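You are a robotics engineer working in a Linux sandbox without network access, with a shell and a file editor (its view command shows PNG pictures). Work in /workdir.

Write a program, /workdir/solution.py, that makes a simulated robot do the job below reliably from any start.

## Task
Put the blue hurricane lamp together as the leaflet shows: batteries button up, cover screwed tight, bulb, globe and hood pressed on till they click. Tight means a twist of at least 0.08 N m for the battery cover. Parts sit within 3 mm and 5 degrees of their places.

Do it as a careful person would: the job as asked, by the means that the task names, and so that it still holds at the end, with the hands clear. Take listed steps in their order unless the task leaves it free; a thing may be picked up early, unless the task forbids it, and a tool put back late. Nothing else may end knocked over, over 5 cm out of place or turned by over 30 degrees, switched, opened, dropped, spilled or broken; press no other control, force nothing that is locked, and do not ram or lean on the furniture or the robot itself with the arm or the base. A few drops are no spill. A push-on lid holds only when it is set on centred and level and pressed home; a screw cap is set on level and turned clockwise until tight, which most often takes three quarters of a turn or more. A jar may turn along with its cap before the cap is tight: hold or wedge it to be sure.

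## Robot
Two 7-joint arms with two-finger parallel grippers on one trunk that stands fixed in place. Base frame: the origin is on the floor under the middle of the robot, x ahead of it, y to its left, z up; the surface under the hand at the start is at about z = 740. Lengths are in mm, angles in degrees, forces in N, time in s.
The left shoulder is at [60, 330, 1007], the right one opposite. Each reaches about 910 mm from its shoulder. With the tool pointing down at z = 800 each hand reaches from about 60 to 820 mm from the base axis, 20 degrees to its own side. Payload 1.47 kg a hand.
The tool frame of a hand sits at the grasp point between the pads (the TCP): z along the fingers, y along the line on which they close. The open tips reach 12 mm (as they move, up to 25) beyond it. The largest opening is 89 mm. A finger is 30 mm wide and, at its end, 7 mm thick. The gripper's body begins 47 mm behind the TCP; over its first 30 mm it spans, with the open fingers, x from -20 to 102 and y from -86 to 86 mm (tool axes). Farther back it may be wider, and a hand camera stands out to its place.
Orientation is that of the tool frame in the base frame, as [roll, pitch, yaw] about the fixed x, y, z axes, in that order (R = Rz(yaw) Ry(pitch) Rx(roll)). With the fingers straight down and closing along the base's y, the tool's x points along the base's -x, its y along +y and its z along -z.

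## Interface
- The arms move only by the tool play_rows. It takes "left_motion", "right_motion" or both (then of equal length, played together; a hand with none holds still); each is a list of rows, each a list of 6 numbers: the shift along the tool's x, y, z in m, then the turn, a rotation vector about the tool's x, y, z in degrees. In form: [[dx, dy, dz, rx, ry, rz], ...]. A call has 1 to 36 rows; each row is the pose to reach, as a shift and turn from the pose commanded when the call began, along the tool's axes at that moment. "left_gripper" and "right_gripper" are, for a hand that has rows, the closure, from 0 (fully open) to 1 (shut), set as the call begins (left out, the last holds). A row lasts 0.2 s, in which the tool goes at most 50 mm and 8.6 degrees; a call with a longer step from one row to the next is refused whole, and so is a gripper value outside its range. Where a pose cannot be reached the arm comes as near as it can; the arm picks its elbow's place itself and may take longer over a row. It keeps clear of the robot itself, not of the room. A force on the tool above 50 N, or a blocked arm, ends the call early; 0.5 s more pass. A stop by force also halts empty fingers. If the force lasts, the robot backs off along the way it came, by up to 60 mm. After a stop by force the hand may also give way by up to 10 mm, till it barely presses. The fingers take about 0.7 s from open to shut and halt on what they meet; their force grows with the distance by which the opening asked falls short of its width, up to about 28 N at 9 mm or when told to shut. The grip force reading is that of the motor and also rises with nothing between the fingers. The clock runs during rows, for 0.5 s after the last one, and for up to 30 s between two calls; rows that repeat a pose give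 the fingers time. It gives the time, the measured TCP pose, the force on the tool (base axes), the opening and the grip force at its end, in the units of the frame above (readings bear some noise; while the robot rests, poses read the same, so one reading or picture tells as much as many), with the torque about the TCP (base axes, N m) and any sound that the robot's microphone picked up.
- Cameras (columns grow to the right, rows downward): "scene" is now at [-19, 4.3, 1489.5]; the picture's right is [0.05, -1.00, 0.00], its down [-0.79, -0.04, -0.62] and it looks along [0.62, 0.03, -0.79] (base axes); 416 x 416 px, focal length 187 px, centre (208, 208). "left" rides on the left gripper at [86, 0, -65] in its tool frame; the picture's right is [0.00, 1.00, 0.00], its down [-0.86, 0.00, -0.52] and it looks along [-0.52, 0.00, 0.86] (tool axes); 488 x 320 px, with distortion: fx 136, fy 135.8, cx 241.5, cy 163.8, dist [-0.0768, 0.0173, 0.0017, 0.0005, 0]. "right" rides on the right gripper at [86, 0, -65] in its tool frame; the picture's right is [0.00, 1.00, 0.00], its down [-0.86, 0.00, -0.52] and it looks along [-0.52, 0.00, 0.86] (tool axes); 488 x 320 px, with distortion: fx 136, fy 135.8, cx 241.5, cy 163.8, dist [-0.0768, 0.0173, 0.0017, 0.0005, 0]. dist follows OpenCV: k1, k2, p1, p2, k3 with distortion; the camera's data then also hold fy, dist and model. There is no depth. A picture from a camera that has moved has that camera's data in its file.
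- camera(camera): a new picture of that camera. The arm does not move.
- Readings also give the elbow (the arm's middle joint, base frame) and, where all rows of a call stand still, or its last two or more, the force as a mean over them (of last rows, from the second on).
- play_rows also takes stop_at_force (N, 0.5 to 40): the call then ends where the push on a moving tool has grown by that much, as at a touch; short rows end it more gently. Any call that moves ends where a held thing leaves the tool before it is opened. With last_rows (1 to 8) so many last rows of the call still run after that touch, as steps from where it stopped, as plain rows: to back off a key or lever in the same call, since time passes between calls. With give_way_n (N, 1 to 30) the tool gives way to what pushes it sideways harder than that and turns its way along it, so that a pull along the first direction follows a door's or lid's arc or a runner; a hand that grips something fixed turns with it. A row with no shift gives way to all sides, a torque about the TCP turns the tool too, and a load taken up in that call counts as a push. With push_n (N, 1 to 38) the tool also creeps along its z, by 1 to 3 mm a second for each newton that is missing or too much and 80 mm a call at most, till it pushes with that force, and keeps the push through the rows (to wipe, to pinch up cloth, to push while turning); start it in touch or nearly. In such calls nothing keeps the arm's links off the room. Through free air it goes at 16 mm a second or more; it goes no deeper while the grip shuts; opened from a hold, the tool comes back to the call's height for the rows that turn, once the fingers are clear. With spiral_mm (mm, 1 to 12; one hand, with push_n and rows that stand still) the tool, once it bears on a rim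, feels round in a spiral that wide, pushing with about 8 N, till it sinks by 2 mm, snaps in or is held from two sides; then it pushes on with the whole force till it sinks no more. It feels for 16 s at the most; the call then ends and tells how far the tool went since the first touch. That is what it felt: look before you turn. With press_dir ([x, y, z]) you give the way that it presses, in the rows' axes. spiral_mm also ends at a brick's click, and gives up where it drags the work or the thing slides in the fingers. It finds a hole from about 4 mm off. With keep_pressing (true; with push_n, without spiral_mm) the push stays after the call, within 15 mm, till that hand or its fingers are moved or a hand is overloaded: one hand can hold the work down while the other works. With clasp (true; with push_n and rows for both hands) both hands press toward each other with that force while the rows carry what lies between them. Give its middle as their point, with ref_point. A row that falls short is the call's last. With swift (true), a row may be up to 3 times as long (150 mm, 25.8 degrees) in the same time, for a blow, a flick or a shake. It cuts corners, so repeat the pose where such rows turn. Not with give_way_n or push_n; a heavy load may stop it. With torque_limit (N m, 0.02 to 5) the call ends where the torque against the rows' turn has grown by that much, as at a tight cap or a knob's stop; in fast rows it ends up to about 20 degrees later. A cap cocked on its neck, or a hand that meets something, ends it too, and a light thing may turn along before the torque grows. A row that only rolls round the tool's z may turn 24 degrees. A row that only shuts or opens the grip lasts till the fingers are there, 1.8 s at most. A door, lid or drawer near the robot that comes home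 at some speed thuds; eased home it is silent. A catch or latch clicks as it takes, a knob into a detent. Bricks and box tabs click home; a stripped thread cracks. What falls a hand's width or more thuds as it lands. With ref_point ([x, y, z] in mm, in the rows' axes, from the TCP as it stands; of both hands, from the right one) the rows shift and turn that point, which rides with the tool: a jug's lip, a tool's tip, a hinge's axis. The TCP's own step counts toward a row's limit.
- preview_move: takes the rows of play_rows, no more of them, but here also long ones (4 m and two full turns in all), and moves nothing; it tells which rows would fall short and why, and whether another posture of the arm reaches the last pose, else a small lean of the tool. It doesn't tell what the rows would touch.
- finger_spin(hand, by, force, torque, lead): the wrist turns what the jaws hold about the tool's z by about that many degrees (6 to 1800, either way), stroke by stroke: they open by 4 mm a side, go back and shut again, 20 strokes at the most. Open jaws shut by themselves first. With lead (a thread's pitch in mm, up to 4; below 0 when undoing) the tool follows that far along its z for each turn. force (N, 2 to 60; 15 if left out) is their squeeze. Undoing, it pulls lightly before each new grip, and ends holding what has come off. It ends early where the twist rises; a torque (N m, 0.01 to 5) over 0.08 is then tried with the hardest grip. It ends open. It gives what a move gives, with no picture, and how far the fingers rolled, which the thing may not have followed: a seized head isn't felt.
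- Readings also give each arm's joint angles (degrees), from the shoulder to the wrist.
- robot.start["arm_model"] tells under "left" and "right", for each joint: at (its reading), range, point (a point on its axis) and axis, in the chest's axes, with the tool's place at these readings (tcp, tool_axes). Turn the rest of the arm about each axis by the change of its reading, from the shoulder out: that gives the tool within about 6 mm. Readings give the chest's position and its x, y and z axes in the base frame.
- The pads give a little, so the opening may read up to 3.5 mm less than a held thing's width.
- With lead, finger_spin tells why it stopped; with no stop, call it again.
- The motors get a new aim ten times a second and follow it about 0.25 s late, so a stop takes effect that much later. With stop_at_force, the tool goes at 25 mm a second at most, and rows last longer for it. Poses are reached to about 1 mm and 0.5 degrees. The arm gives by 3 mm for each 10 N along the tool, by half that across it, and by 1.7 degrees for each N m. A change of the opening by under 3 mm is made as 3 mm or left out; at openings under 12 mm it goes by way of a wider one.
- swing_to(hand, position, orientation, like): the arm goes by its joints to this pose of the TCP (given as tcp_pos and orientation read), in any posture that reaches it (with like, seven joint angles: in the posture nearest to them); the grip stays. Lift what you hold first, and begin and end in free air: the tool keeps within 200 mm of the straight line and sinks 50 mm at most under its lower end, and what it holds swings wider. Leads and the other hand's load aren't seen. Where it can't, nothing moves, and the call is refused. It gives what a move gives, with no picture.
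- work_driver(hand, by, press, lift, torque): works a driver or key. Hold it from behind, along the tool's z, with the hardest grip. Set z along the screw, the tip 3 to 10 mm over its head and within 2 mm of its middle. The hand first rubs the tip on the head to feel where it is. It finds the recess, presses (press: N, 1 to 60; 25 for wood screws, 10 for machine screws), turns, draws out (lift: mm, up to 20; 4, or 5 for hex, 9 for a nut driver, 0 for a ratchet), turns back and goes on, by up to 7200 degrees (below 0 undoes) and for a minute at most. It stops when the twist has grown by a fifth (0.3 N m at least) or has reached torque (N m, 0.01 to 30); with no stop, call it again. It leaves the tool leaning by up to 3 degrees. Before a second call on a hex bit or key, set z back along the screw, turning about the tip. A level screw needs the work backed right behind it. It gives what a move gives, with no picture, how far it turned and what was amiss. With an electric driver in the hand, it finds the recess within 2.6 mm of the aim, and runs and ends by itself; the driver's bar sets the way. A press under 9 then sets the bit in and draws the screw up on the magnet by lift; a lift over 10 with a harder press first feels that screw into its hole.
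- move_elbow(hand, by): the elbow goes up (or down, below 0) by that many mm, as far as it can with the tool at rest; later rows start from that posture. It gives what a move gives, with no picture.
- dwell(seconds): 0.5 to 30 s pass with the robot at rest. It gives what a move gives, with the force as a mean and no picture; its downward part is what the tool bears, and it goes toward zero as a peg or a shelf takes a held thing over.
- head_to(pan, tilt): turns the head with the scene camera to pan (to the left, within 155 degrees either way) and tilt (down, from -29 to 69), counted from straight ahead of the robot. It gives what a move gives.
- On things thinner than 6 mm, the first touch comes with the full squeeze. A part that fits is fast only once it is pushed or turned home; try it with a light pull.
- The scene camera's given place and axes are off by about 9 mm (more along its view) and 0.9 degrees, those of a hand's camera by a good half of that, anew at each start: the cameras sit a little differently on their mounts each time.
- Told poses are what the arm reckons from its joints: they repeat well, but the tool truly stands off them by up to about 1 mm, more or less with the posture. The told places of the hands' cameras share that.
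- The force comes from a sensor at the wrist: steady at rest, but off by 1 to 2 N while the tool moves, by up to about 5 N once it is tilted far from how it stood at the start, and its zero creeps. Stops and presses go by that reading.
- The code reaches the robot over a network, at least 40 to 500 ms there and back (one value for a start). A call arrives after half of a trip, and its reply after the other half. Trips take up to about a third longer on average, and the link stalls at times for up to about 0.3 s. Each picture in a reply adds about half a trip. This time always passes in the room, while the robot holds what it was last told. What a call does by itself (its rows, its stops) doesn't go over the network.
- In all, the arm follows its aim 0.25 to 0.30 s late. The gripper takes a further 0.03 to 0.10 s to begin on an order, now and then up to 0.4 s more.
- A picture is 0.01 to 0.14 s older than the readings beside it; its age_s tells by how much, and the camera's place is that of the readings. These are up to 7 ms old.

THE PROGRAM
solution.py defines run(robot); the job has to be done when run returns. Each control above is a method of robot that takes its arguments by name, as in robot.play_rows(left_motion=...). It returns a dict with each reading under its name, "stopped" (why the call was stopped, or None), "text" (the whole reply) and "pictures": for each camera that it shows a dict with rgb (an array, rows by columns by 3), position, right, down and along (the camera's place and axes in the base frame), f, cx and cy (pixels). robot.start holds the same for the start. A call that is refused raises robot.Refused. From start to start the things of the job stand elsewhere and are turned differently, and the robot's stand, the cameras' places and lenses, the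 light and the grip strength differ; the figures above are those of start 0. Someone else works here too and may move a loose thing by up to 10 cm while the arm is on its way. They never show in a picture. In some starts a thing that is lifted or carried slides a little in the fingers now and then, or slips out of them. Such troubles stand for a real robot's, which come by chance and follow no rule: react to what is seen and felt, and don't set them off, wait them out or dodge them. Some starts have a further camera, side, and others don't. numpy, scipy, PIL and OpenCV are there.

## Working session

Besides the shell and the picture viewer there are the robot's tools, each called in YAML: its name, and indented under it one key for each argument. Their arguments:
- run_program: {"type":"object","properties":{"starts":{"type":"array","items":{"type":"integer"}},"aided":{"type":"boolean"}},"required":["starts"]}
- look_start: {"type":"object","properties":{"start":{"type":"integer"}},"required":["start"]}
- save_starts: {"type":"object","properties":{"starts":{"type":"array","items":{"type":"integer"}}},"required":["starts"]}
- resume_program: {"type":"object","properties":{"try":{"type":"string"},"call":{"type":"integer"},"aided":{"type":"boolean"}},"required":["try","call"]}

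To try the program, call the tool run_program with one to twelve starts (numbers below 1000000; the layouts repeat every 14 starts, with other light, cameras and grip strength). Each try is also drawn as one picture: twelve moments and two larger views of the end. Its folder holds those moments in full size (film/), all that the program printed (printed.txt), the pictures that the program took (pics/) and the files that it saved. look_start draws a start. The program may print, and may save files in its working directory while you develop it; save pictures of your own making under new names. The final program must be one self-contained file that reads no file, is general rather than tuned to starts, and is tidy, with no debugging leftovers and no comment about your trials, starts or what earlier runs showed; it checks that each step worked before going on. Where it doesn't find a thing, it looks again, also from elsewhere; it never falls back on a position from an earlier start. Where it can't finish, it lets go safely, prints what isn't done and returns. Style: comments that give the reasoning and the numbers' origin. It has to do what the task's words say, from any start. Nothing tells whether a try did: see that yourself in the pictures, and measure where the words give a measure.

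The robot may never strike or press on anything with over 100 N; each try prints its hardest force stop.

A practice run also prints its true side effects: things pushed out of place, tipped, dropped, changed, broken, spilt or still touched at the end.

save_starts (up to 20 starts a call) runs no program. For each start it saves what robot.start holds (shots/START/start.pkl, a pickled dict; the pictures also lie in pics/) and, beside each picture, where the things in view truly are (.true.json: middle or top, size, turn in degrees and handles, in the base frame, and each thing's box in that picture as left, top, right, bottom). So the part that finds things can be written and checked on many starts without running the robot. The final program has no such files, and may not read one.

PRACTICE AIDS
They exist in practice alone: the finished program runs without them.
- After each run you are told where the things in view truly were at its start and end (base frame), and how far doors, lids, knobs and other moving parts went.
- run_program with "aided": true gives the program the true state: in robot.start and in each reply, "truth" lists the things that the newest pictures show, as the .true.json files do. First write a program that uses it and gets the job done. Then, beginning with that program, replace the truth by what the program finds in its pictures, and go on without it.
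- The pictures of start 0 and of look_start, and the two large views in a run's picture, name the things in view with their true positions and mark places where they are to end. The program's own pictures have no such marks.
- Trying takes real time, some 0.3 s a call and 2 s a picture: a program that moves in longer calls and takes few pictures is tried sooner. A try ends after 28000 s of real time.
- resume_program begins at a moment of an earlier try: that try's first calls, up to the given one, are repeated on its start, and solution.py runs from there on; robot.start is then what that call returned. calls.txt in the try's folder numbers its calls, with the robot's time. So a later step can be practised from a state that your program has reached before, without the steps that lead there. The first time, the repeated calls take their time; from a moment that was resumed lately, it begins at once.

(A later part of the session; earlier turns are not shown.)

```bash
cd /workdir; ls; ls runs | tail -20; wc -l src/*.py dev/hooks.py
```

```text
build.py
dev
lg.sh
mont.py
pics
runs
shots
solution.py
src
start0
survey.py
view
xb.sh
030_start13
030_start7
030_start8
030_start9
031_start11
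032_start100
032_start101
032_start102
032_start103
032_start104
032_start105
032_start106
032_start107
032_start108
032_start110
032_start111
032_start99
033_start106
034_start106
035_start103
  236 src/p1_model.py
  242 src/p2_vision.py
  163 src/p3_search.py
  185 src/p4_arm.py
  104 src/p5_plan.py
  405 src/p6_job.py
   98 dev/hooks.py
 1433 total
```

```bash
cd /workdir; cat src/p1_model.py src/p2_vision.py
```

```text
import contextlib
import functools
import itertools
from collections import Counter, namedtuple

import cv2
import numpy as np
from scipy import ndimage
from scipy.spatial.transform import Rotation

# ------------------------------------------------------------------------------ poses

TABLE = 740.0
UP = np.array([0.0, 0.0, 1.0])


def unit(v):
    v = np.asarray(v, float)
    return v / np.maximum(np.linalg.norm(v, axis=-1, keepdims=True), 1e-12)


def spin(degrees):
    """The rotation matrix of a rotation vector."""
    return Rotation.from_rotvec(np.array(degrees, float), degrees=True).as_matrix()


def rotvec(matrix):
    return Rotation.from_matrix(matrix).as_rotvec(degrees=True)


def pose(position, rotation=np.eye(3)):
    result = np.eye(4)
    result[:3, :3], result[:3, 3] = rotation, position
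    return result


def inverse(frame):
    return pose(-frame[:3, :3].T @ frame[:3, 3], frame[:3, :3].T)


def carry(frame, points):
    return np.asarray(points, float) @ frame[:3, :3].T + frame[:3, 3]


def shifted(frame, by):
    """The frame moved along the base's axes."""
    return pose(frame[:3, 3] + by, frame[:3, :3])


def bearing(v):
    return np.degrees(np.arctan2(v[1], v[0]))


def wrap(degrees):
    return (degrees + 180) % 360 - 180


def lean(axis):
    """How far a direction is from straight up, in degrees."""
    return np.degrees(np.arccos(np.clip(axis[2], -1, 1)))


# ------------------------------------------------------------------------------ the parts

WOOD, BLUE, DARK, BLACK, YELLOW, PALE, UNKNOWN = range(7)


class Shape:
    """A body made of turned pieces. A piece is the (x, y) of its axis and a profile of
    (radius, height, material from here to the next point), from the foot up. Holes are
    (x, y, radius, height) in flat faces; rests are (tilt, headings to try) on a table."""

    def __init__(self, name, colour, rests, pieces, holes=()):
        self.name, self.colour, self.rests, self.holes = name, colour, rests, holes
        self.pieces = [(at, np.array(profile, float)) for at, profile in pieces]
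        self.cones = np.array([(*at, *a[:2], *b[:2], a[2]) for at, profile in self.pieces
                               for a, b in zip(profile, profile[1:])])
        self.radius = self.cones[:, 2].max()
        self.height = self.cones[:, 3].max()
        ring = np.exp(2j * np.pi * np.arange(16) / 16)
        self.hull = np.array([(x + r * q.real, y + r * q.imag, z)
                              for x, y, r, z in self.cones[:, :4] for q in ring])

    def joined(self, other, at):
        """This shape with another one standing on it, foot at the given place."""
        added = [(at[:2], profile + (0, at[2], 0)) for _, profile in other.pieces]
        return Shape(self.name, self.colour, self.rests, self.pieces + added, self.holes)

    def cast(self, eye, rays):
        """Range to, and material of, the first surface along each ray (inf for a miss)."""
        x, y, r0, z0, r1, z1, material = self.cones.T
        x, y = eye[0] - x, eye[1] - y
        dx, dy, dz = rays.T[..., None]
        flat = z0 == z1
        slope = (r1 - r0) / np.where(flat, 1, z1 - z0)
        r_eye = r0 + slope * (eye[2] - z0)
        a = dx * dx + dy * dy - (slope * dz) ** 2
        b = x * dx + y * dy - r_eye * slope * dz
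        with np.errstate(invalid="ignore", divide="ignore"):
            t = (z0 - eye[2]) / dz
            r = np.hypot(x + t * dx, y + t * dy)
            hit = flat & (t > 0) & ((r - r0) * (r - r1) <= 0)
            for hx, hy, hr, hz in self.holes:
                hit &= (z0 != hz) | (np.hypot(eye[0] - hx + t * dx, eye[1] - hy + t * dy) > hr)
            first = np.where(hit, t, np.inf)
            root = np.sqrt(b * b - a * (x * x + y * y - r_eye * r_eye))
            for t in ((-b - root) / a, (-b + root) / a):
                z = eye[2] + t * dz
                hit = ~flat & (t > 0) & (t < first) & ((z - z0) * (z - z1) <= 0)
                first = np.where(hit, t, first)
        return first.min(1), material[first.argmin(1)].astype(int)

    def outline(self, eye, step):
        """Points and tangents of the contours and changes of material seen from the eye."""
        found = []
        for (x, y), profile in self.pieces:
            r, z, material = profile.T
            dr, dz = np.diff(r), np.diff(z)
            toward = np.arctan2(eye[1] - y, eye[0] - x)
            # Stretch k faces the eye at an angle where across[k] cos(angle - toward) > along[k].
            across = dz * np.hypot(eye[0] - x, eye[1] - y)
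            along = dr * (eye[2] - z[:-1]) + dz * r[:-1]
            for k in range(len(r)):
                angle = np.linspace(0, 2 * np.pi, int(2 * np.pi * r[k] / step), endpoint=False)
                if 0 < k < len(r) - 1:
                    below, above = (across[j] * np.cos(angle - toward) > along[j]
                                    for j in (k - 1, k))
                    angle = angle[(below != above) | below & (material[k] != material[k - 1])]
                c, s, o = np.cos(angle), np.sin(angle), 0 * angle
                found.append([x + r[k] * c, y + r[k] * s, z[k] + o, -s, c, o])
                if k < len(r) - 1 and abs(along[k]) < abs(across[k]):
                    count = round(np.hypot(dr[k], dz[k]) / step)
                    t = (np.arange(count) + 0.5) / max(count, 1)
                    for side in (-1, 1):
                        angle = toward + side * np.arccos(along[k] / across[k])
                        c, s, o, radius = np.cos(angle), np.sin(angle), 0 * t, r[k] + t * dr[k]
                        found.append([x + radius * c, y + radius * s, z[k] + t * dz[k],
                                      dr[k] * c + o, dr[k] * s + o, dz[k] + o])
        found = np.hstack(found).T
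        return found[:, :3], unit(found[:, 3:])


def turned(name, colour, tilts, profile):
    rests = [(tilt, range(0, 360, 15) if tilt % 180 else [0]) for tilt in tilts]
    return Shape(name, colour, rests, [((0, 0), profile)])


# The parts' profiles in mm, measured in calibrated close-up pictures of them.
WELLS = [np.array([21.9 * np.cos(a), 21.9 * np.sin(a), 7.0]) for a in np.radians([0, 120, 240])]
BASE = Shape("base", BLUE, [(0, range(0, 360, 15))],
             [((0, 0), [(0, 0, BLUE), (55, 0, BLUE), (55, 11, BLUE), (48.8, 28, BLUE),
                        (42.4, 28, DARK), (42.4, 40, DARK), (0, 40, DARK)])]
             + [(well[:2], [(17, 40, BLACK), (17, 7, BLACK), (6.2, 7, PALE), (0, 7, PALE)])
                for well in WELLS],
             holes=[(*well[:2], 17, 40) for well in WELLS])
BATTERY = turned("battery", YELLOW, (0, 90, 180), [
    (0, 0, UNKNOWN), (16.4, 0, YELLOW), (16.4, 40, DARK), (16.4, 57.5, PALE), (15.5, 59.5, PALE),
    (0, 59.5, PALE)])
COVER = turned("cover", BLUE, (0,), [
    (0, 0, BLUE), (47.9, 0, BLUE), (47.1, 39, BLUE), (43, 43, BLUE), (33.8, 43, BLUE),
    (33.8, 50, PALE), (30.5, 50, BLUE), (30.5, 43, BLUE), (15.1, 43, DARK), (15.1, 66, DARK),
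    (6.2, 66, BLACK), (6.2, 54, BLACK), (0, 54, BLACK)])
BULB = turned("bulb", PALE, (88, 0), [
    (0, 0, PALE), (5, 0, PALE), (5, 11.5, PALE), (10.6, 11.5, PALE), (10.6, 25, PALE),
    (11.6, 35.5, PALE), (9.1, 45.5, PALE), (3.2, 50, PALE), (0, 51, PALE)])
GLOBE = turned("globe", PALE, (90, 0, 180), [
    (26.5, 0, DARK), (29, 0, DARK), (29, 14.4, PALE), (29, 85, PALE), (26.5, 85, PALE),
    (26.5, 0, PALE)])
HOOD = turned("hood", BLUE, (0,), [
    (0, 0, BLUE), (41.8, 0, BLUE), (41.8, 7, BLUE), (35.3, 12, BLUE), (28.3, 16, BLUE),
    (20.5, 20, BLUE), (14.5, 22, DARK), (14.5, 41, DARK), (16.7, 41, DARK), (16.7, 43.5, DARK),
    (8, 47, DARK), (0, 47, DARK)])


class Part:
    """A shape at a pose in the base frame: origin at its foot, z along its axis."""

    def __init__(self, shape, frame):
        self.shape, self.frame = shape, frame

    @classmethod
    def resting(cls, shape, place, heading, tilt):
        """On the table with its middle over the place, leaning toward the heading."""
        rotation = spin(UP * heading) @ spin([0, tilt, 0])
        foot = np.append(place[:2], 0) - rotation[:, 2] * shape.height / 2
        foot[2] = TABLE - (shape.hull @ rotation[2]).min()
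        return cls(shape, pose(foot, rotation))

    @property
    def axis(self):
        return self.frame[:3, 2]

    @property
    def middle(self):
        return carry(self.frame, [0, 0, self.shape.height / 2])

    @property
    def hull(self):
        return carry(self.frame, self.shape.hull)

    def cast(self, eye, rays):
        return self.shape.cast(carry(inverse(self.frame), eye), rays @ self.frame[:3, :3])


# ------------------------------------------------------------------------------ the hand

FULL_OPENING = 88.8


def fingertip(width):
    """How far the tips reach beyond the TCP: they swing on 55 mm links, 12 mm when open."""
    return np.sqrt(55 ** 2 - (35.5 - (FULL_OPENING - width) / 2) ** 2) - 30


def hand_boxes(width):
    """Boxes (low corner, high corner) in the tool frame that hold the hand; the camera last."""
    tip, face = fingertip(width), width / 2
    finger = np.array([[(-15, face, tip - 15), (15, face + 7, tip)],
                       [(-15, face, tip - 45), (15, face + 13, tip - 15)],
                       [(-16, face, tip - 60), (16, face + 22, tip - 38)],
                       [(-17, face, tip - 70), (17, face + 35, tip - 50)],
                       [(-18, 0, -90), (18, face + 43, tip - 64)]])
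    body = [[(-36, -50, -160), (36, 50, -47)], [(-45, -45, -290), (45, 45, -160)],
            [(30, -16, -120), (104, 16, -60)]]
    return np.concatenate([finger, np.sort(finger * (1, -1, 1), axis=1), body])


@functools.cache
def hand_points(width):
    """Points on the faces of those boxes, at most 8 mm apart."""
    points = []
    for low, high in hand_boxes(width):
        axes = [np.linspace(a, b, int((b - a) // 8) + 2) for a, b in zip(low, high)]
        grid = np.stack(np.meshgrid(*axes), -1).reshape(-1, 3)
        points.append(grid[((grid == low) | (grid == high)).any(1)])
    return np.vstack(points)


# ------------------------------------------------------------------------------ pictures

# A tone is (brightness, blue against red, green against both) on a log scale, so that
# exposure and colour cast drop out of any difference between two tones.
TONE_AXES = np.array([[0.2, 0.2, 0.2], [-1.0, 0.0, 1.0], [-1.0, 2.0, -1.0]], np.float32)
# Each material's usual tone less that of the table's wood, in the order of their numbers.
TONES = np.array([[0, 0, 0], [-0.3, 1.4, 0.05], [-0.45, 0.6, -0.05], [-1.1, 0.7, -0.05],
                  [-0.35, -1.2, 1.15], [0.3, 0.6, 0], [0, 0, 0]])
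Edges = namedtuple("Edges", "points pixels normals contrast")


class View:
    """One picture from a hand camera. mount is the hand's estimate of how its camera sits
    off the told place: a shift (mm) and a turn (degrees) in the camera's axes."""

    def __init__(self, picture, tool, width, mount):
        axes = np.transpose([picture[key] for key in ("right", "down", "along")])
        self.told = pose(picture["position"], spin(rotvec(axes)))
        self.tool, self.width, self.mount = tool, width, mount
        self.focal = np.array([picture["f"], picture.get("fy", picture["f"])])
        self.centre = np.array([picture["cx"], picture["cy"]])
        self.lens = np.array(picture.get("dist", [0] * 5), float)
        self.colour = cv2.GaussianBlur(picture["rgb"].astype(np.float32), (0, 0), 0.6)
        self.size = np.array(self.colour.shape[1::-1])
        self.mask_hand()
        # The offset tames the grain of near-black pixels.
        self.tone = np.log(self.colour + 0.06 * np.median(self.colour) + 1) @ TONE_AXES.T
        # Wood is the reddish tone that fills most of the table's middle, in front of the robot.
        middle = np.mgrid[250:800:10, -100:500:10, TABLE:TABLE + 1].reshape(3, -1).T
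        pixels = self.project(middle)
        steep = unit(middle - self.frame[:3, 3])[:, 2] < -0.4
        wood = self.nearest(self.tone, pixels[self.shows(middle, pixels) & steep])
        if (wood[:, 1] < -0.3).sum() < 30:
            wood = self.tone.reshape(-1, 3)
        self.tone -= np.median(wood[wood[:, 1] <= max(-0.3, wood[:, 1].min())], axis=0)

    @property
    def frame(self):
        return self.told @ pose(self.mount[:3], spin(self.mount[3:]))

    def mask_hand(self):
        """Works out, for each pixel, the range at which the hand itself gets in the way."""
        columns, rows = self.size // 2
        pixels = (np.mgrid[:rows, :columns][::-1].reshape(2, -1).T * 2 + 0.5 - self.centre)
        flat = cv2.undistortPoints((pixels / self.focal)[:, None], np.eye(3), self.lens)[:, 0]
        camera = inverse(self.tool) @ self.frame
        rays = unit(np.c_[flat, np.ones(len(flat))]) @ camera[:3, :3].T + 1e-9
        free = np.full(len(rays), np.inf)
        for box in hand_boxes(self.width)[:-1]:
            low, high = ((corner - camera[:3, 3]) / rays for corner in box)
            near, far = np.minimum(low, high).max(1), np.maximum(low, high).min(1)
            free = np.where((0 < near) & (near < far), np.minimum(free, near), free)
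        free = ndimage.minimum_filter(free.reshape(rows, columns), 3)
        self.free = free.repeat(2, 0).repeat(2, 1)

    def cover(self, parts):
        """The pixels that the parts take up, with a fringe."""
        covered = np.zeros(self.size[::-1], np.uint8)
        for part in parts:
            corners = self.project(part.hull).astype(np.int32)
            cv2.fillConvexPoly(covered, cv2.convexHull(corners), 1)
        return cv2.dilate(covered, np.ones((7, 7), np.uint8)) > 0

    def project(self, points):
        frame = self.frame
        local = (points - frame[:3, 3]) @ frame[:3, :3]
        # The picture's corners lie about 3 out; clipping keeps the lens polynomial sane.
        x, y = np.clip(local[..., :2] / np.maximum(local[..., 2:], 1e-3), -4, 4).T
        k1, k2, p1, p2, k3 = self.lens
        r2 = x * x + y * y
        gain = 1 + r2 * (k1 + r2 * (k2 + r2 * k3))
        return np.array([x * gain + 2 * p1 * x * y + p2 * (r2 + 2 * x * x),
                         y * gain + 2 * p2 * x * y + p1 * (r2 + 2 * y * y)]).T * self.focal + self.centre

    def shows(self, points, pixels):
        """Which points are in the picture and not behind the hand."""
        inside = ((pixels > 3) & (pixels < self.size - 4)).all(-1)
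        ranges = np.linalg.norm(points - self.frame[:3, 3], axis=-1)
        return inside & (ranges < self.nearest(self.free, pixels))

    def nearest(self, image, pixels):
        index = np.clip(np.rint(pixels), 0, self.size - 1).astype(int)
        return image[index[..., 1], index[..., 0]]

    def smooth(self, image, pixels):
        return cv2.remap(image, pixels.astype(np.float32), None, cv2.INTER_CUBIC,
                         borderMode=cv2.BORDER_REPLICATE)

    def gradients(self, edges):
        """How many pixels each edge point moves along its normal per mm along x, y and z."""
        moved = self.project(edges.points + 0.1 * np.eye(3)[:, None]) - edges.pixels
        return (moved * edges.normals).sum(-1).T / 0.1

    def edges(self, part, others=()):
        """The edges that the part should show, and the change of tone across each."""
        eye = self.frame[:3, 3]
        per_pixel = np.linalg.norm(eye - part.middle) / self.focal[0]
        points, tangents = part.shape.outline(carry(inverse(part.frame), eye), 2.5 * per_pixel)
        points, tangents = carry(part.frame, points), tangents @ part.frame[:3, :3].T
        pixels = self.project(points)
        keep = self.shows(points, pixels)
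        points, tangents, pixels = points[keep], tangents[keep], pixels[keep]
        normals = unit(self.project(points + 0.1 * tangents) - pixels)[:, ::-1] * (1, -1)
        # Three rays per point: at it, and a pixel and a half to either side.
        sight = points - eye
        aside = unit(np.cross(tangents, sight))
        rate = ((self.project(points + 0.1 * aside) - pixels) * normals).sum(1) / 0.1
        aside *= 1.5 / np.where(abs(rate) < 1e-3, 1e-3, rate)[:, None]
        rays = unit(np.vstack([sight, sight - aside, sight + aside]))
        ranges, material = part.cast(eye, rays)
        own = np.isfinite(ranges)
        # A ray that misses ends on the table, unless it runs nearly level or meets the hand.
        hand = self.nearest(self.free, np.vstack([pixels + k * normals for k in (0, -1.5, 1.5)]))
        material[~own] = np.where((rays[:, 2] < -0.3) & np.isinf(hand), WOOD, UNKNOWN)[~own]
        for other in others:
            offset = other.middle - eye
            if other is part or not (np.linalg.norm(np.cross(rays, offset), axis=1)
                                     < np.hypot(other.shape.radius, other.shape.height / 2)).any():
                continue
            other_ranges, other_material = other.cast(eye, rays)
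            nearer = other_ranges < ranges
            ranges[nearer], material[nearer] = other_ranges[nearer], other_material[nearer]
            own[nearer] = False
        _, before, after = material.reshape(3, -1)
        keep = ((ranges[:len(points)] > np.linalg.norm(sight, axis=1) - 2.5)
                & (before != after) & own.reshape(3, -1)[1:].any(0))
        known = (before != UNKNOWN) & (after != UNKNOWN)
        contrast = unit(TONES[after] - TONES[before]) * known[:, None]
        return Edges(points[keep], pixels[keep], normals[keep], contrast[keep])

    def likeness(self, edges, pixels):
        """From -1 to 1: is there an edge of the expected kind at these pixels (edge, try, 2)?"""
        across = 1.5 * edges.normals[:, None]
        change = self.nearest(self.tone, pixels + across) - self.nearest(self.tone, pixels - across)
        size = np.linalg.norm(change, axis=-1)
        along = np.where(edges.contrast.any(1)[:, None],
                         (change * edges.contrast[:, None]).sum(-1), 0.6 * size)
        return along / np.hypot(size, 0.2)

    def scan(self, edges, shifts):
        """The edges' mean likeness with their part moved by each of the shifts."""
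        edges = Edges(*(field[::len(field) // 50 + 1] for field in edges))
        pixels = self.project(edges.points[:, None] + shifts.reshape(-1, 3))
        scores = self.likeness(edges, pixels).sum(0) / (len(edges.points) + 5)
        return scores.reshape(shifts.shape[:-1])

    def match(self, edges, reach):
        """Each edge's true place along its normal, within reach pixels, and a weight."""
        steps = np.arange(-reach - 1, reach + 1.1, 0.5)
        pixels = edges.pixels[:, None] + steps[:, None] * edges.normals[:, None]
        colours = self.smooth(self.colour, pixels)
        slope = np.linalg.norm(colours[:, 2:] - colours[:, :-2], axis=2)
        left, middle, right = slope[:, :-2], slope[:, 1:-1], slope[:, 2:]
        steps = steps[2:-2]
        merit = (np.maximum(self.likeness(edges, pixels[:, 2:-2]), 0)
                 * ((middle >= left) & (middle > right)) * middle / (middle + 4))
        best = np.arange(len(merit)), (merit * np.exp(-(steps / reach) ** 2)).argmax(1)
        bend = np.minimum(left[best] - 2 * middle[best] + right[best], -1e-6)
        peak = np.clip((left[best] - right[best]) / bend / 2, -1, 1)
        return steps[best[1]] + 0.5 * peak, merit[best]


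# ------------------------------------------------------------------------------ fitting

# How freely a fit may shift (mm) and turn (degrees) things: a part that rests on the table
# (base axes), a camera on its mount (the task gives 5 mm, more along the view, and half a
# degree), and each single picture (the arm stands up to 1 mm off its told pose).
ON_TABLE = np.array([30, 30, 0.02, 0.01, 0.01, 30])
MOUNT_PLAY = np.array([5, 5, 10, 0.8, 0.8, 0.8])
PICTURE_PLAY = np.array([0.7, 0.7, 0.7, 0.1, 0.1, 0.1])
EDGE_NOISE = 0.6  # pixels


def in_hand(view, part):
    """Axes (across the view, along it, between the jaws) and the freedom in them of a part
    in the hand. The jaws centre and square it, but it can slide and swivel between the pads.
    Only a large part shows its range by its size."""
    jaws = view.tool[:3, 1]
    across = unit(np.cross(part.middle - view.frame[:3, 3], jaws))
    depth, swivel = (3, 4) if part.shape.radius > 15 else (0.2, 0.5)
    return (np.c_[across, np.cross(jaws, across), jaws],
            np.array([3, depth, 0.3, 0.5, 0.5, swivel]))


def fit(views, parts, others=(), reaches=(6, 4, 3, 2, 2), play=None, mounts=(),
        mount_play=MOUNT_PLAY):
    """Moves the parts, and the given camera mounts, until the edges that they should show
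    lie on the pictures' edges (Gauss-Newton; one round per reach, in pixels, of the search
    for those edges). play maps a part to (axes, its freedom in these axes)."""
    anchors = [(part.middle, part.frame[:3, :3].copy()) for part in parts]
    first_mounts = [mount.copy() for mount in mounts]
    size = 6 * (len(parts) + len(mounts))
    blocks = [slice(i, i + 6) for i in range(0, size, 6)]
    for reach in reaches:
        # The normal equations; the last column holds their right-hand side.
        system = np.zeros((size, size + 1))
        for view in views:
            axes, eye = view.frame[:3, :3], view.frame[:3, 3]
            own = np.diag(np.r_[np.zeros(size + 1), PICTURE_PLAY ** -2])
            for part, block in zip(parts, blocks):
                edges = view.edges(part, [*parts, *others])
                if len(edges.points) < 6:
                    continue
                miss, merit = view.match(edges, reach)
                shift = view.gradients(edges)
                rows = np.zeros((len(miss), size + 7))
                rows[:, size] = miss
                rows[:, block] = np.c_[shift, np.radians(np.cross(edges.points - part.middle, shift))]
                rows[:, -6:] = -np.c_[shift @ axes,
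                                      np.radians(np.cross(edges.points - eye, shift)) @ axes]
                for mount, mount_block in zip(mounts, blocks[len(parts):]):
                    rows[:, mount_block] = rows[:, -6:] * (mount is view.mount)
                weight = merit / (1 + (3 * miss / reach) ** 2) / EDGE_NOISE ** 2
                own += rows.T @ (rows * weight[:, None])
            # The picture's own pose error (the last six unknowns) is eliminated here.
            system += own[:size, :-6] - own[:size, -6:] @ np.linalg.solve(own[-6:, -6:], own[-6:, :-6])
        for part, block, (middle, rotation) in zip(parts, blocks, anchors):
            axes, freedom = (play or {}).get(part, (np.eye(3), ON_TABLE))
            axes = np.kron(np.eye(2), axes) / freedom
            strayed = np.r_[part.middle - middle, rotvec(part.frame[:3, :3] @ rotation.T)]
            system[block, block] += axes @ axes.T
            system[block, size] -= axes @ axes.T @ strayed
        for mount, block, first in zip(mounts, blocks[len(parts):], first_mounts):
            system[block, block] += np.diag(mount_play ** -2.0)
            system[block, size] -= (mount - first) / mount_play ** 2
        steps = np.linalg.solve(system[:, :size], system[:, size]).reshape(-1, 6)
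        for part, step in zip(parts, steps):
            middle = part.middle
            part.frame = pose(middle + step[:3], spin(step[3:])) @ pose(-middle) @ part.frame
        for mount, step in zip(mounts, steps[len(parts):]):
            mount += step


def agreement(views, part, others=()):
    """How much of the part's outline the pictures bear out (0 where they hardly show it)."""
    scores = [np.zeros(8)]
    for view in views:
        edges = view.edges(part, others)
        scores.append(view.likeness(edges, edges.pixels[:, None])[:, 0])
    return np.concatenate(scores).mean()
```

```bash
cd /workdir; cat src/p3_search.py
```

```text
# ------------------------------------------------------------------------------ searching

# The table as a grid of cells, as far as the arms can reach.
CELL = 4.0
CORNER = np.array([150.0, -450.0])
CELLS = np.moveaxis(np.mgrid[:225, :300], 0, -1) * CELL + CORNER
SHIFTS = np.moveaxis(np.mgrid[-15:16:2.5, -15:16:2.5, :1], 0, -1)[:, :, 0]


def cell_of(points):
    """The index into the grid of the cell under each point."""
    index = np.rint((points[..., :2] - CORNER) / CELL).astype(int)
    return tuple(np.moveaxis(np.clip(index, 0, np.array(CELLS.shape[:2]) - 1), -1, 0))


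def tones_at(views, places, height, known=()):
    """Each view's tone at this height over the places; NaN where it has no fair sight of them."""
    points = np.insert(places, 2, TABLE + height, axis=-1)
    tones = []
    for view in views:
        pixels, eye = view.project(points), view.frame[:3, 3]
        fair = (view.shows(points, pixels) & ~view.nearest(view.cover(known), pixels)
                & (unit(points - eye)[..., 2] < -0.35))
        tones.append(np.where(fair[..., None], view.nearest(view.tone, pixels), np.nan))
    return np.array(tones)


def seeds(views, shape, height, known, area):
    """Places where the views agree on a blob of about the shape's size and colour."""
    tones = tones_at(views, CELLS, height, known)
    bright, blue, green = np.moveaxis(tones, -1, 0)
    coloured = {BLUE: (blue > 0.9) & (bright < 0.15), YELLOW: green > 0.5,
                PALE: (blue > 0.35) & (bright > -0.05)}[shape.colour]
    seen = np.isfinite(blue).sum(0) + 0.5
    solid, coloured = ((blue > 0.35) | (green > 0.5)).sum(0) / seen, coloured.sum(0) / seen

    def blur(image, radii):
        return cv2.GaussianBlur(image, (0, 0), radii * shape.radius / CELL)

    merit = (blur(solid, 0.5) - blur(solid, 1.5)) * blur(coloured, 1) * area
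    peaks = (merit == ndimage.maximum_filter(merit, 7)) & (merit > 0.003)
    return CELLS[peaks][np.argsort(-merit[peaks])[:6]]


def guesses(views, shape, known=(), area=True, slack=0):
    """Ways that the shape may rest in the views, the likeliest first. Each view may put it
    up to slack mm apart, for cameras whose mounts aren't known yet."""
    found = []
    for tilt, headings in shape.rests:
        height = min(Part.resting(shape, CORNER, 0, tilt).middle[2] - TABLE, 25)
        for place in seeds(views, shape, height, known, area):
            middle = np.append(place, TABLE + height)
            near = sorted((view for view in views if view.shows(middle, view.project(middle))),
                          key=lambda view: np.linalg.norm(view.frame[:3, 3] - middle))[:4]
            scores = np.zeros((len(headings), *SHIFTS.shape[:2]))
            for view, (k, heading) in itertools.product(near, enumerate(headings)):
                score = view.scan(view.edges(Part.resting(shape, place, heading, tilt)), SHIFTS)
                scores[k] += ndimage.maximum_filter(score, 1 + 2 * round(slack / 2.5)) / len(near)
            # Slack makes a plateau of the best score; smoothing picks the middle of it.
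            scores += 0.1 * ndimage.uniform_filter(scores, (1, 5, 5))
            k, i, j = np.unravel_index(scores.argmax(), scores.shape)
            found.append((scores.max(),
                          Part.resting(shape, place + SHIFTS[i, j, :2], headings[k], tilt)))
    return [part for _, part in sorted(found, key=lambda entry: -entry[0])]


def apart(part, others):
    return all(np.linalg.norm((part.middle - other.middle)[:2])
               > 0.8 * (part.shape.radius + other.shape.radius) for other in others)


def find(views, shape, count, known, area, earlier, least):
    """Up to count parts of this shape, besides the known parts, that reach the least
    agreement. Where such parts were seen earlier in the job is worth a try as well."""
    tried = guesses(views, shape, known, area)[:count + 3]
    tried += [Part(shape, part.frame) for part in earlier if part.shape is shape]
    for part in tried:
        fit(views, [part], known, reaches=(4, 3, 2))
    found = []
    for score, part in sorted(((agreement(views, part, known), part) for part in tried),
                              key=lambda entry: -entry[0]):
        if score > least and len(found) < count and apart(part, [*known, *found]):
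            found.append(part)
    return found


def nudge(view, part, others, shifts):
    """Moves the part by the shift at which the view shows it best; near ones are favoured."""
    shifts = shifts.reshape(-1, 3)
    scores = view.scan(view.edges(part, others), shifts) - 0.01 * np.linalg.norm(shifts, axis=1)
    part.frame = shifted(part.frame, shifts[scores.argmax()])


def oddness(views, places, height, known=()):
    """How far from wood the places look: the lower quartile over the views, which ignores
    glare and whatever merely hides a place from some side. NaN where nothing is seen."""
    _, blue, green = np.moveaxis(tones_at(views, places, height, known), -1, 0)
    odd = np.sort(np.maximum(blue, green - 0.2), axis=0)
    return np.take_along_axis(odd, np.isfinite(odd).sum(0)[None] // 4, 0)[0]


def table_top(views):
    """The table's cells. Its edges run along the base's axes; the floor is bluer by 0.3."""
    wood = oddness(views, CELLS, 0) < 0.17
    near = (350 < CELLS[:, 0, 0]) & (CELLS[:, 0, 0] < 700)
    table = np.zeros(wood.shape, bool)
    columns = longest_run(wood[near].mean(0) > 0.25)
    table[longest_run(wood[:, columns].mean(1) > 0.25), columns] = True
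    return table


def longest_run(flags):
    labels, _ = ndimage.label(ndimage.median_filter(flags, 9))
    runs = ndimage.find_objects(labels) or [(slice(0, 0),)]
    return max(runs, key=lambda run: run[0].stop - run[0].start)[0]


def survey_relief(views, table, known):
    """The height of whatever stands on the table besides the known parts, cell by cell."""
    odd = oddness(views, CELLS, 5, known)
    level = ndimage.median_filter(np.nan_to_num(odd, nan=1), 3)
    # Low things of wood, like a holder, stand out only against the table right round them.
    things = (level > 0.35) | (level - ndimage.grey_opening(level, 19) > 0.13)
    things = ndimage.binary_opening(things & table & np.isfinite(odd), np.ones((3, 3)))
    # A thing goes up for as long as the views see no wood past it.
    relief, standing = np.where(things, 20.0, 0), np.ones(things.sum(), bool)
    for height in range(20, 300, 20):
        standing &= oddness(views, CELLS[things], height, known) > 0.35
        relief[things] += 20 * standing
    # What is this tall is the leaflet. Its face leans back by 31 degrees, taken here as 25.
    face = 20 + np.cumsum(relief > 150, axis=0) * CELL / np.tan(np.radians(25))
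    return TABLE + np.where(relief > 150, np.minimum(relief, face), relief)


class Terrain:
    """What the hand has to keep clear of, as a map of heights."""

    def __init__(self, relief, parts):
        heights = relief.copy()
        for part in parts:
            near = np.linalg.norm(CELLS - part.middle[:2], axis=-1) < 70
            eye = part.middle + 5000 * UP
            rays = unit(np.insert(CELLS[near], 2, part.middle[2], axis=1) - eye)
            heights[near] = np.maximum(heights[near], eye[2] + part.cast(eye, rays)[0] * rays[:, 2])
        # Widened by 4, 8, 16 and 28 mm: from the least room that will do to room for travel.
        self.levels = [cv2.dilate(heights, cv2.getStructuringElement(cv2.MORPH_ELLIPSE, (size, size)))
                       for size in (3, 5, 9, 15)]

    def crowding(self, points):
        """The cost of putting a body's points there: 0 with room all round, inf with none."""
        cells = cell_of(points)
        for level, cost in zip(self.levels, (np.inf, 6, 2, 1)):
            if (points[:, 2] < level[cells] + 1).any():
                return cost
        return 0

    def lift(self, points):
        """How far a body's points must rise to travel: 20 mm over all that is known, and
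        over the height of a loose part (66 mm) that someone may have put in the way."""
        floor = np.maximum(self.levels[-1][cell_of(points)] + 20, TABLE + 75)
        return (floor - points[:, 2]).max()
```

```bash
cd /workdir; cat src/p4_arm.py src/p5_plan.py
```

```text
# ------------------------------------------------------------------------------ the arms

DOWN = np.diag([1.0, -1.0, -1.0])
GIVE = 0.6  # mm per N by which a blocked tool lags behind its aim, at the least


class Setback(Exception):
    """A step went otherwise than planned: look again and retry."""


def facing(place, camera, tilt=(0, 0, 0)):
    """A tool pose with the fingers down and the camera at this bearing, then tilted."""
    return pose(place, spin(tilt) @ spin(UP * camera) @ DOWN)


def between(start, end, step, turn):
    """Poses along the straight way from start to end, at most step mm and turn degrees apart."""
    shift, rotation = end[:3, 3] - start[:3, 3], rotvec(end[:3, :3] @ start[:3, :3].T)
    count = int(max(np.linalg.norm(shift) / step, np.linalg.norm(rotation) / turn)) + 1
    return [pose(start[:3, 3] + share * shift, spin(share * rotation) @ start[:3, :3])
            for share in np.arange(1, count + 1) / count]


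class Arm:
    """One arm. Moves are reckoned from the measured pose, so no error builds up."""

    def __init__(self, robot, hand):
        self.robot, self.hand, self.readings = robot, hand, dict(robot.start)
        self.side = 1 if hand == "left" else -1
        self.shoulder = np.array([60, 330 * self.side, 1007])
        # High up on its own side of the work, which lies a little left of the robot's middle.
        self.home = facing([380, 75 + 405 * self.side, 1090], -90 * self.side)
        self.mount = np.zeros(6)
        self.grip = None
        self.clicks = 0

    def read(self, name):
        return np.array(self.readings[f"{self.hand}_{name}"], float)

    @property
    def tool(self):
        turn = Rotation.from_euler("xyz", self.read("orientation"), degrees=True)
        return pose(self.read("tcp_pos"), turn.as_matrix())

    @property
    def load(self):
        return Part(self.grip.shape, self.tool @ self.grip.held)

    def call(self, control, **arguments):
        reply = getattr(self.robot, control)(**arguments)
        self.readings.update(reply)
        self.clicks += "snap" in str(reply.get("heard"))
        return reply

    def look(self):
        picture = self.call("camera", camera=self.hand)["pictures"][self.hand]
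        return View(picture, self.tool, float(self.read("width")), self.mount)

    # ---- reach

    def wrist(self, tool):
        """From the shoulder to where the last joint's axis passes the one before it."""
        return tool[:3, 3] - 247 * tool[:3, 2] - self.shoulder

    def attitude(self, tool):
        """The tool's tilt from straight down (a rotation vector) and its twist, which is 0
        with the camera facing away from the shoulder, in the middle of the last joint's range."""
        tilt = unit(np.cross(-UP, tool[:3, 2])) * lean(-tool[:3, 2])
        return tilt, wrap(bearing(spin(-tilt) @ tool[:3, 0]) - bearing(self.wrist(tool)))

    def strain(self, tool):
        """A cost that grows toward the limits of the arm, inf beyond them. By the arm's model
        the sixth joint lies 76 mm off the tool's axis and at most 649 mm from the shoulder."""
        wrist, slope = self.wrist(tool), lean(-tool[:3, 2])
        stretch = np.hypot(wrist @ tool[:3, 2], np.linalg.norm(np.cross(wrist, tool[:3, 2])) - 76)
        if stretch > 640 or slope > 65:
            return np.inf
        twist = abs(self.attitude(tool)[1])
        return ((stretch - 450) / 150) ** 4 + (twist / 120) ** 4 + (slope / 50) ** 2 \
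            if twist < 155 else np.inf

    def route(self, start, goal, terrain, body):
        """The corners of a way to the goal, high enough for the body (points in the tool
        frame). Tilt and twist change evenly, so the wrist never winds through its limit."""
        (tilt0, twist0), (tilt1, twist1) = self.attitude(start), self.attitude(goal)
        way = []
        count = int(abs(twist1 - twist0) / 45 + np.linalg.norm(goal[:3, 3] - start[:3, 3]) / 200)
        for share in np.linspace(0, 1, count + 2):
            place = start[:3, 3] + share * (goal[:3, 3] - start[:3, 3])
            tilt = tilt0 + share * (tilt1 - tilt0)
            outward = bearing(self.wrist(facing(place, 0, tilt)))
            way.append(facing(place, outward + twist0 + share * (twist1 - twist0), tilt))
        lifts = [(terrain.lift(carry(tool, body)), tool[2, 3])
                 for a, b in zip(way, way[1:]) for tool in [a, *between(a, b, 20, 8)]]
        floor = max([height + lift for lift, height in lifts if lift > 0], default=0)
        return [shifted(tool, UP * max(floor - tool[2, 3], 0)) for tool in way] + [goal]

    def rows(self, poses):
        here = inverse(self.tool)
        return {f"{self.hand}_motion": [[*(step[:3, 3] / 1000).tolist(), *rotvec(step[:3, :3]).tolist()]
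                                        for step in (here @ tool for tool in poses)]}

    def can_follow(self, corners):
        try:
            return "every row is in reach" in self.robot.preview_move(**self.rows(corners))["text"]
        except self.robot.Refused:
            return False

    # ---- moves

    def play(self, poses, **options):
        """Plays the poses as rows; tells why they were stopped, if they were."""
        reply = self.call("play_rows", **self.rows(poses), **options)
        if self.grip and self.read("width") < self.grip.width - 5:
            name, self.grip = self.grip.shape.name, None
            raise Setback(f"the {name} has slipped out of the {self.hand} hand")
        return reply["stopped"]

    def follow(self, corners):
        """Through free air, in steps well under a row's limits of 50 mm and 8.6 degrees."""
        poses = [tool for a, b in zip([self.tool, *corners], corners) for tool in between(a, b, 35, 7)]
        for first in range(0, len(poses), 30):
            stretch = poses[first:first + 30]
            stopped = self.play(between(self.tool, stretch[0], 40, 8) + stretch[1:] + stretch[-1:])
            if stopped or np.linalg.norm(self.tool[:3, 3] - stretch[-1][:3, 3]) > 12:
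                raise Setback(f"the {self.hand} arm fell short ({stopped or 'out of reach'})")

    def feel(self, goal, step=5, force=5):
        """Moves toward the goal no farther than to a touch; tells whether there was one."""
        poses = between(self.tool, goal, step, 4)
        return any(self.play(poses[first:first + 30], stop_at_force=force)
                   for first in range(0, len(poses), 30))

    def lower(self, goal):
        """Feels down to the goal till the load rests on something; a graze stops it only once."""
        for _ in range(4):
            height = self.tool[2, 3]
            if not self.feel(goal, step=2, force=4) or height - self.tool[2, 3] < 0.6:
                break

    def press(self, force, **options):
        """From a touch, presses straight down with this force."""
        self.play([self.tool] * 12, push_n=force, press_dir=(-self.tool[2, :3]).tolist(), **options)

    def rise(self, height):
        self.play(between(self.tool, shifted(self.tool, UP * height), 15, 7))

    def bearing_force(self):
        """The upward force on the tool at rest. Only its changes in one posture are reliable."""
        self.play([self.tool] * 2)
        return self.read("mean force")[2]

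    def ease(self, free):
        """Takes any push or pull off the work, given what the sensor read in free air;
        otherwise the hand would spring as it opens. No part weighs more than 1.5 N."""
        for _ in range(4):
            push = self.bearing_force() - free
            if -1.5 < push < 2.5:
                break
            self.rise(GIVE * np.clip(push, -30, 30))

    def holds_fast(self, free):
        """A light pull: a loose part comes along, a latched one holds the hand back."""
        for _ in range(3):
            self.rise(3)
            if self.bearing_force() < free - 3:
                return True
        return False

    def set_opening(self, width):
        self.grip = None
        self.play([self.tool], **{f"{self.hand}_gripper": 1 - width / FULL_OPENING})

    def reset_posture(self):
        """At home, brings the elbow back up: long rows leave it wherever they happen to."""
        angles = Rotation.from_matrix(self.home[:3, :3]).as_euler("xyz", degrees=True)
        for raised in (0, 20, 40):
            try:
                return self.call("swing_to", hand=self.hand, orientation=angles.tolist(),
                                 position=(self.home[:3, 3] + UP * raised).tolist(),
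                                 like=[0, 0, 0, 110, 0, 70, -90])
            except self.robot.Refused:
                continue


# ------------------------------------------------------------------------------ grips

# held is the part's frame in the tool frame, with its x on the side where the pads have
# their bulk; width is the opening on the part, opening that on the way there.
Grip = namedtuple("Grip", "shape held width opening")


def pinches(shape, width, opening, slant, height, x, inset, by_the_ends=False):
    """The two grips, with the camera on either side, in which the tool is slanted from the
    part's axis and that axis, at this height, passes the pads at x and inset from the tips."""
    rotation = spin([0, slant, 0]) @ DOWN @ spin([90 * by_the_ends, 0, 0])
    held = pose([x, 0, fingertip(width) - inset] - height * rotation[:, 2], rotation)
    return [Grip(shape, pose([0, 0, 0], spin(UP * turn)) @ held, width, opening) for turn in (0, 180)]


def from_above(shape, width, opening, tips, slants=(0,), aside=0):
    """With the lowest corner of the 30 mm wide pads at tips over the part's foot."""
    return [grip for slant in slants for angle in [np.radians(slant)]
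            for grip in pinches(shape, width, opening, slant,
                                tips + 12 * np.cos(angle) + 15 * np.sin(angle), -aside, 12)]


def from_the_side(shape, width, opening, depth, heights, by_the_ends=False):
    """With the pads' foremost corner at depth beyond the axis; heights maps slants to where
    they pinch. By the ends, the fingers close along the axis instead of across it."""
    grips = []
    for slant, height in heights.items():
        sine, cosine = np.sin(np.radians(slant)), np.cos(np.radians(slant))
        # The more the tool leans, the nearer the pinch comes to that corner.
        x = -12 * cosine
        inset = (depth - (15 - abs(x)) * abs(cosine)) / sine
        grips += pinches(shape, width, opening, slant, height, x, inset, by_the_ends)
    return grips


# seat: the height of the part's foot over the lamp's when it is home; rim: that at which it
# lands if it misses. grips serve to put it on; spares only to move or turn it on the table.
# A lying part is taken at a slant of 50 degrees, so that the hand leans by 40 degrees on the
# table and by 50 over the lamp, and needs no second grip to stand it up.
Step = namedtuple("Step", "shape seat rim grips spares")
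# The wells leave 5 mm between batteries, so the fingers pass the others 4 mm farther out.
BATTERY_IN = Step(BATTERY, 7, 40, from_above(BATTERY, 32.8, 48, 40, aside=4),
                  from_above(BATTERY, 32.8, 48, 30, [25])
                  + from_the_side(BATTERY, 32.8, 58, 13, {50: 45, 70: 30, 90: 30, 110: 30, 130: 15}))
# The cover is too wide for the hand: it is held by its socket, over the ring round that.
COVER_ON = Step(COVER, 30, 40, from_above(COVER, 31, 48, 52), from_above(COVER, 31, 48, 51, [20]))
BULB_ON = Step(BULB, 84.5, 96,
               from_the_side(BULB, 22.5, 40, 9, {50: 36}) + from_above(BULB, 22.5, 40, 24),
               from_the_side(BULB, 22.5, 40, 9, dict.fromkeys([70, 90, 110, 130], 34))
               + from_the_side(BULB, 22, 40, 9, dict.fromkeys([50, 70, 90, 110, 130], 20))
               + from_the_side(BULB, 51, 66, 9, dict.fromkeys(range(60, 121, 15), 25.5), True))
GLOBE_ON = Step(GLOBE, 73.5, 80,
                from_the_side(GLOBE, 58, 78, 16, {50: 59}) + from_above(GLOBE, 58, 78, 52, [0, 20]),
                from_the_side(GLOBE, 58, 78, 16, {70: 45, 90: 42, 110: 40, 130: 26}))
HOOD_ON = Step(HOOD, 151, 158, from_above(HOOD, 33.4, 50, 24, [0, 25]), [])
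LEAFLET = [BATTERY_IN] * 3 + [COVER_ON, BULB_ON, GLOBE_ON, HOOD_ON]


def turns(frame):
    """A round part's frame in all its equivalent turns about its axis."""
    return [frame @ pose([0, 0, 0], spin(UP * angle)) for angle in range(0, 360, 15)]


def body(grip):
    """The hand with a part in it, as points in the tool frame."""
    return np.vstack([hand_points(grip.width), carry(grip.held, grip.shape.hull)])


def above(tool, terrain, points):
    """The tool raised straight up until the points are free to travel."""
    return shifted(tool, UP * max(terrain.lift(carry(tool, points)), 0))


# ------------------------------------------------------------------------------ planning

# One way to have the hand at a part: its cost, the part's frame and the tool's pose.
Hold = namedtuple("Hold", "cost frame tool")
Errand = namedtuple("Errand", "cost arm part grip pick put")


def holds(arm, grip, frames, terrain):
    """The cheapest ways for the arm to hold a part at one of these frames."""
    hand = np.vstack([hand_points(grip.width), hand_points(grip.opening)])
    found = []
    for frame in frames:
        tool = frame @ inverse(grip.held)
        cost = arm.strain(tool)
        if cost < np.inf:
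            cost = max(cost, arm.strain(shifted(tool, 70 * UP))) + terrain.crowding(carry(tool, hand))
            found.append(Hold(cost, frame, tool))
    return sorted((hold for hold in found if hold.cost < np.inf), key=lambda hold: hold.cost)


def feasible(arm, stops, terrain):
    """Whether the robot itself says that the arm can go down to each (tool pose, body) in
    turn, and on a little, since the last look shifts a pose by some millimetres."""
    corners = [arm.tool]
    for tool, points in stops:
        hover = shifted(tool, UP * max(terrain.lift(carry(tool, points)), 70))
        outward = 5 * unit(arm.wrist(tool) * (1, 1, 0))
        corners += arm.route(corners[-1], hover, terrain, points) + [shifted(tool, outward), hover]
    return arm.can_follow(corners[1:])
```

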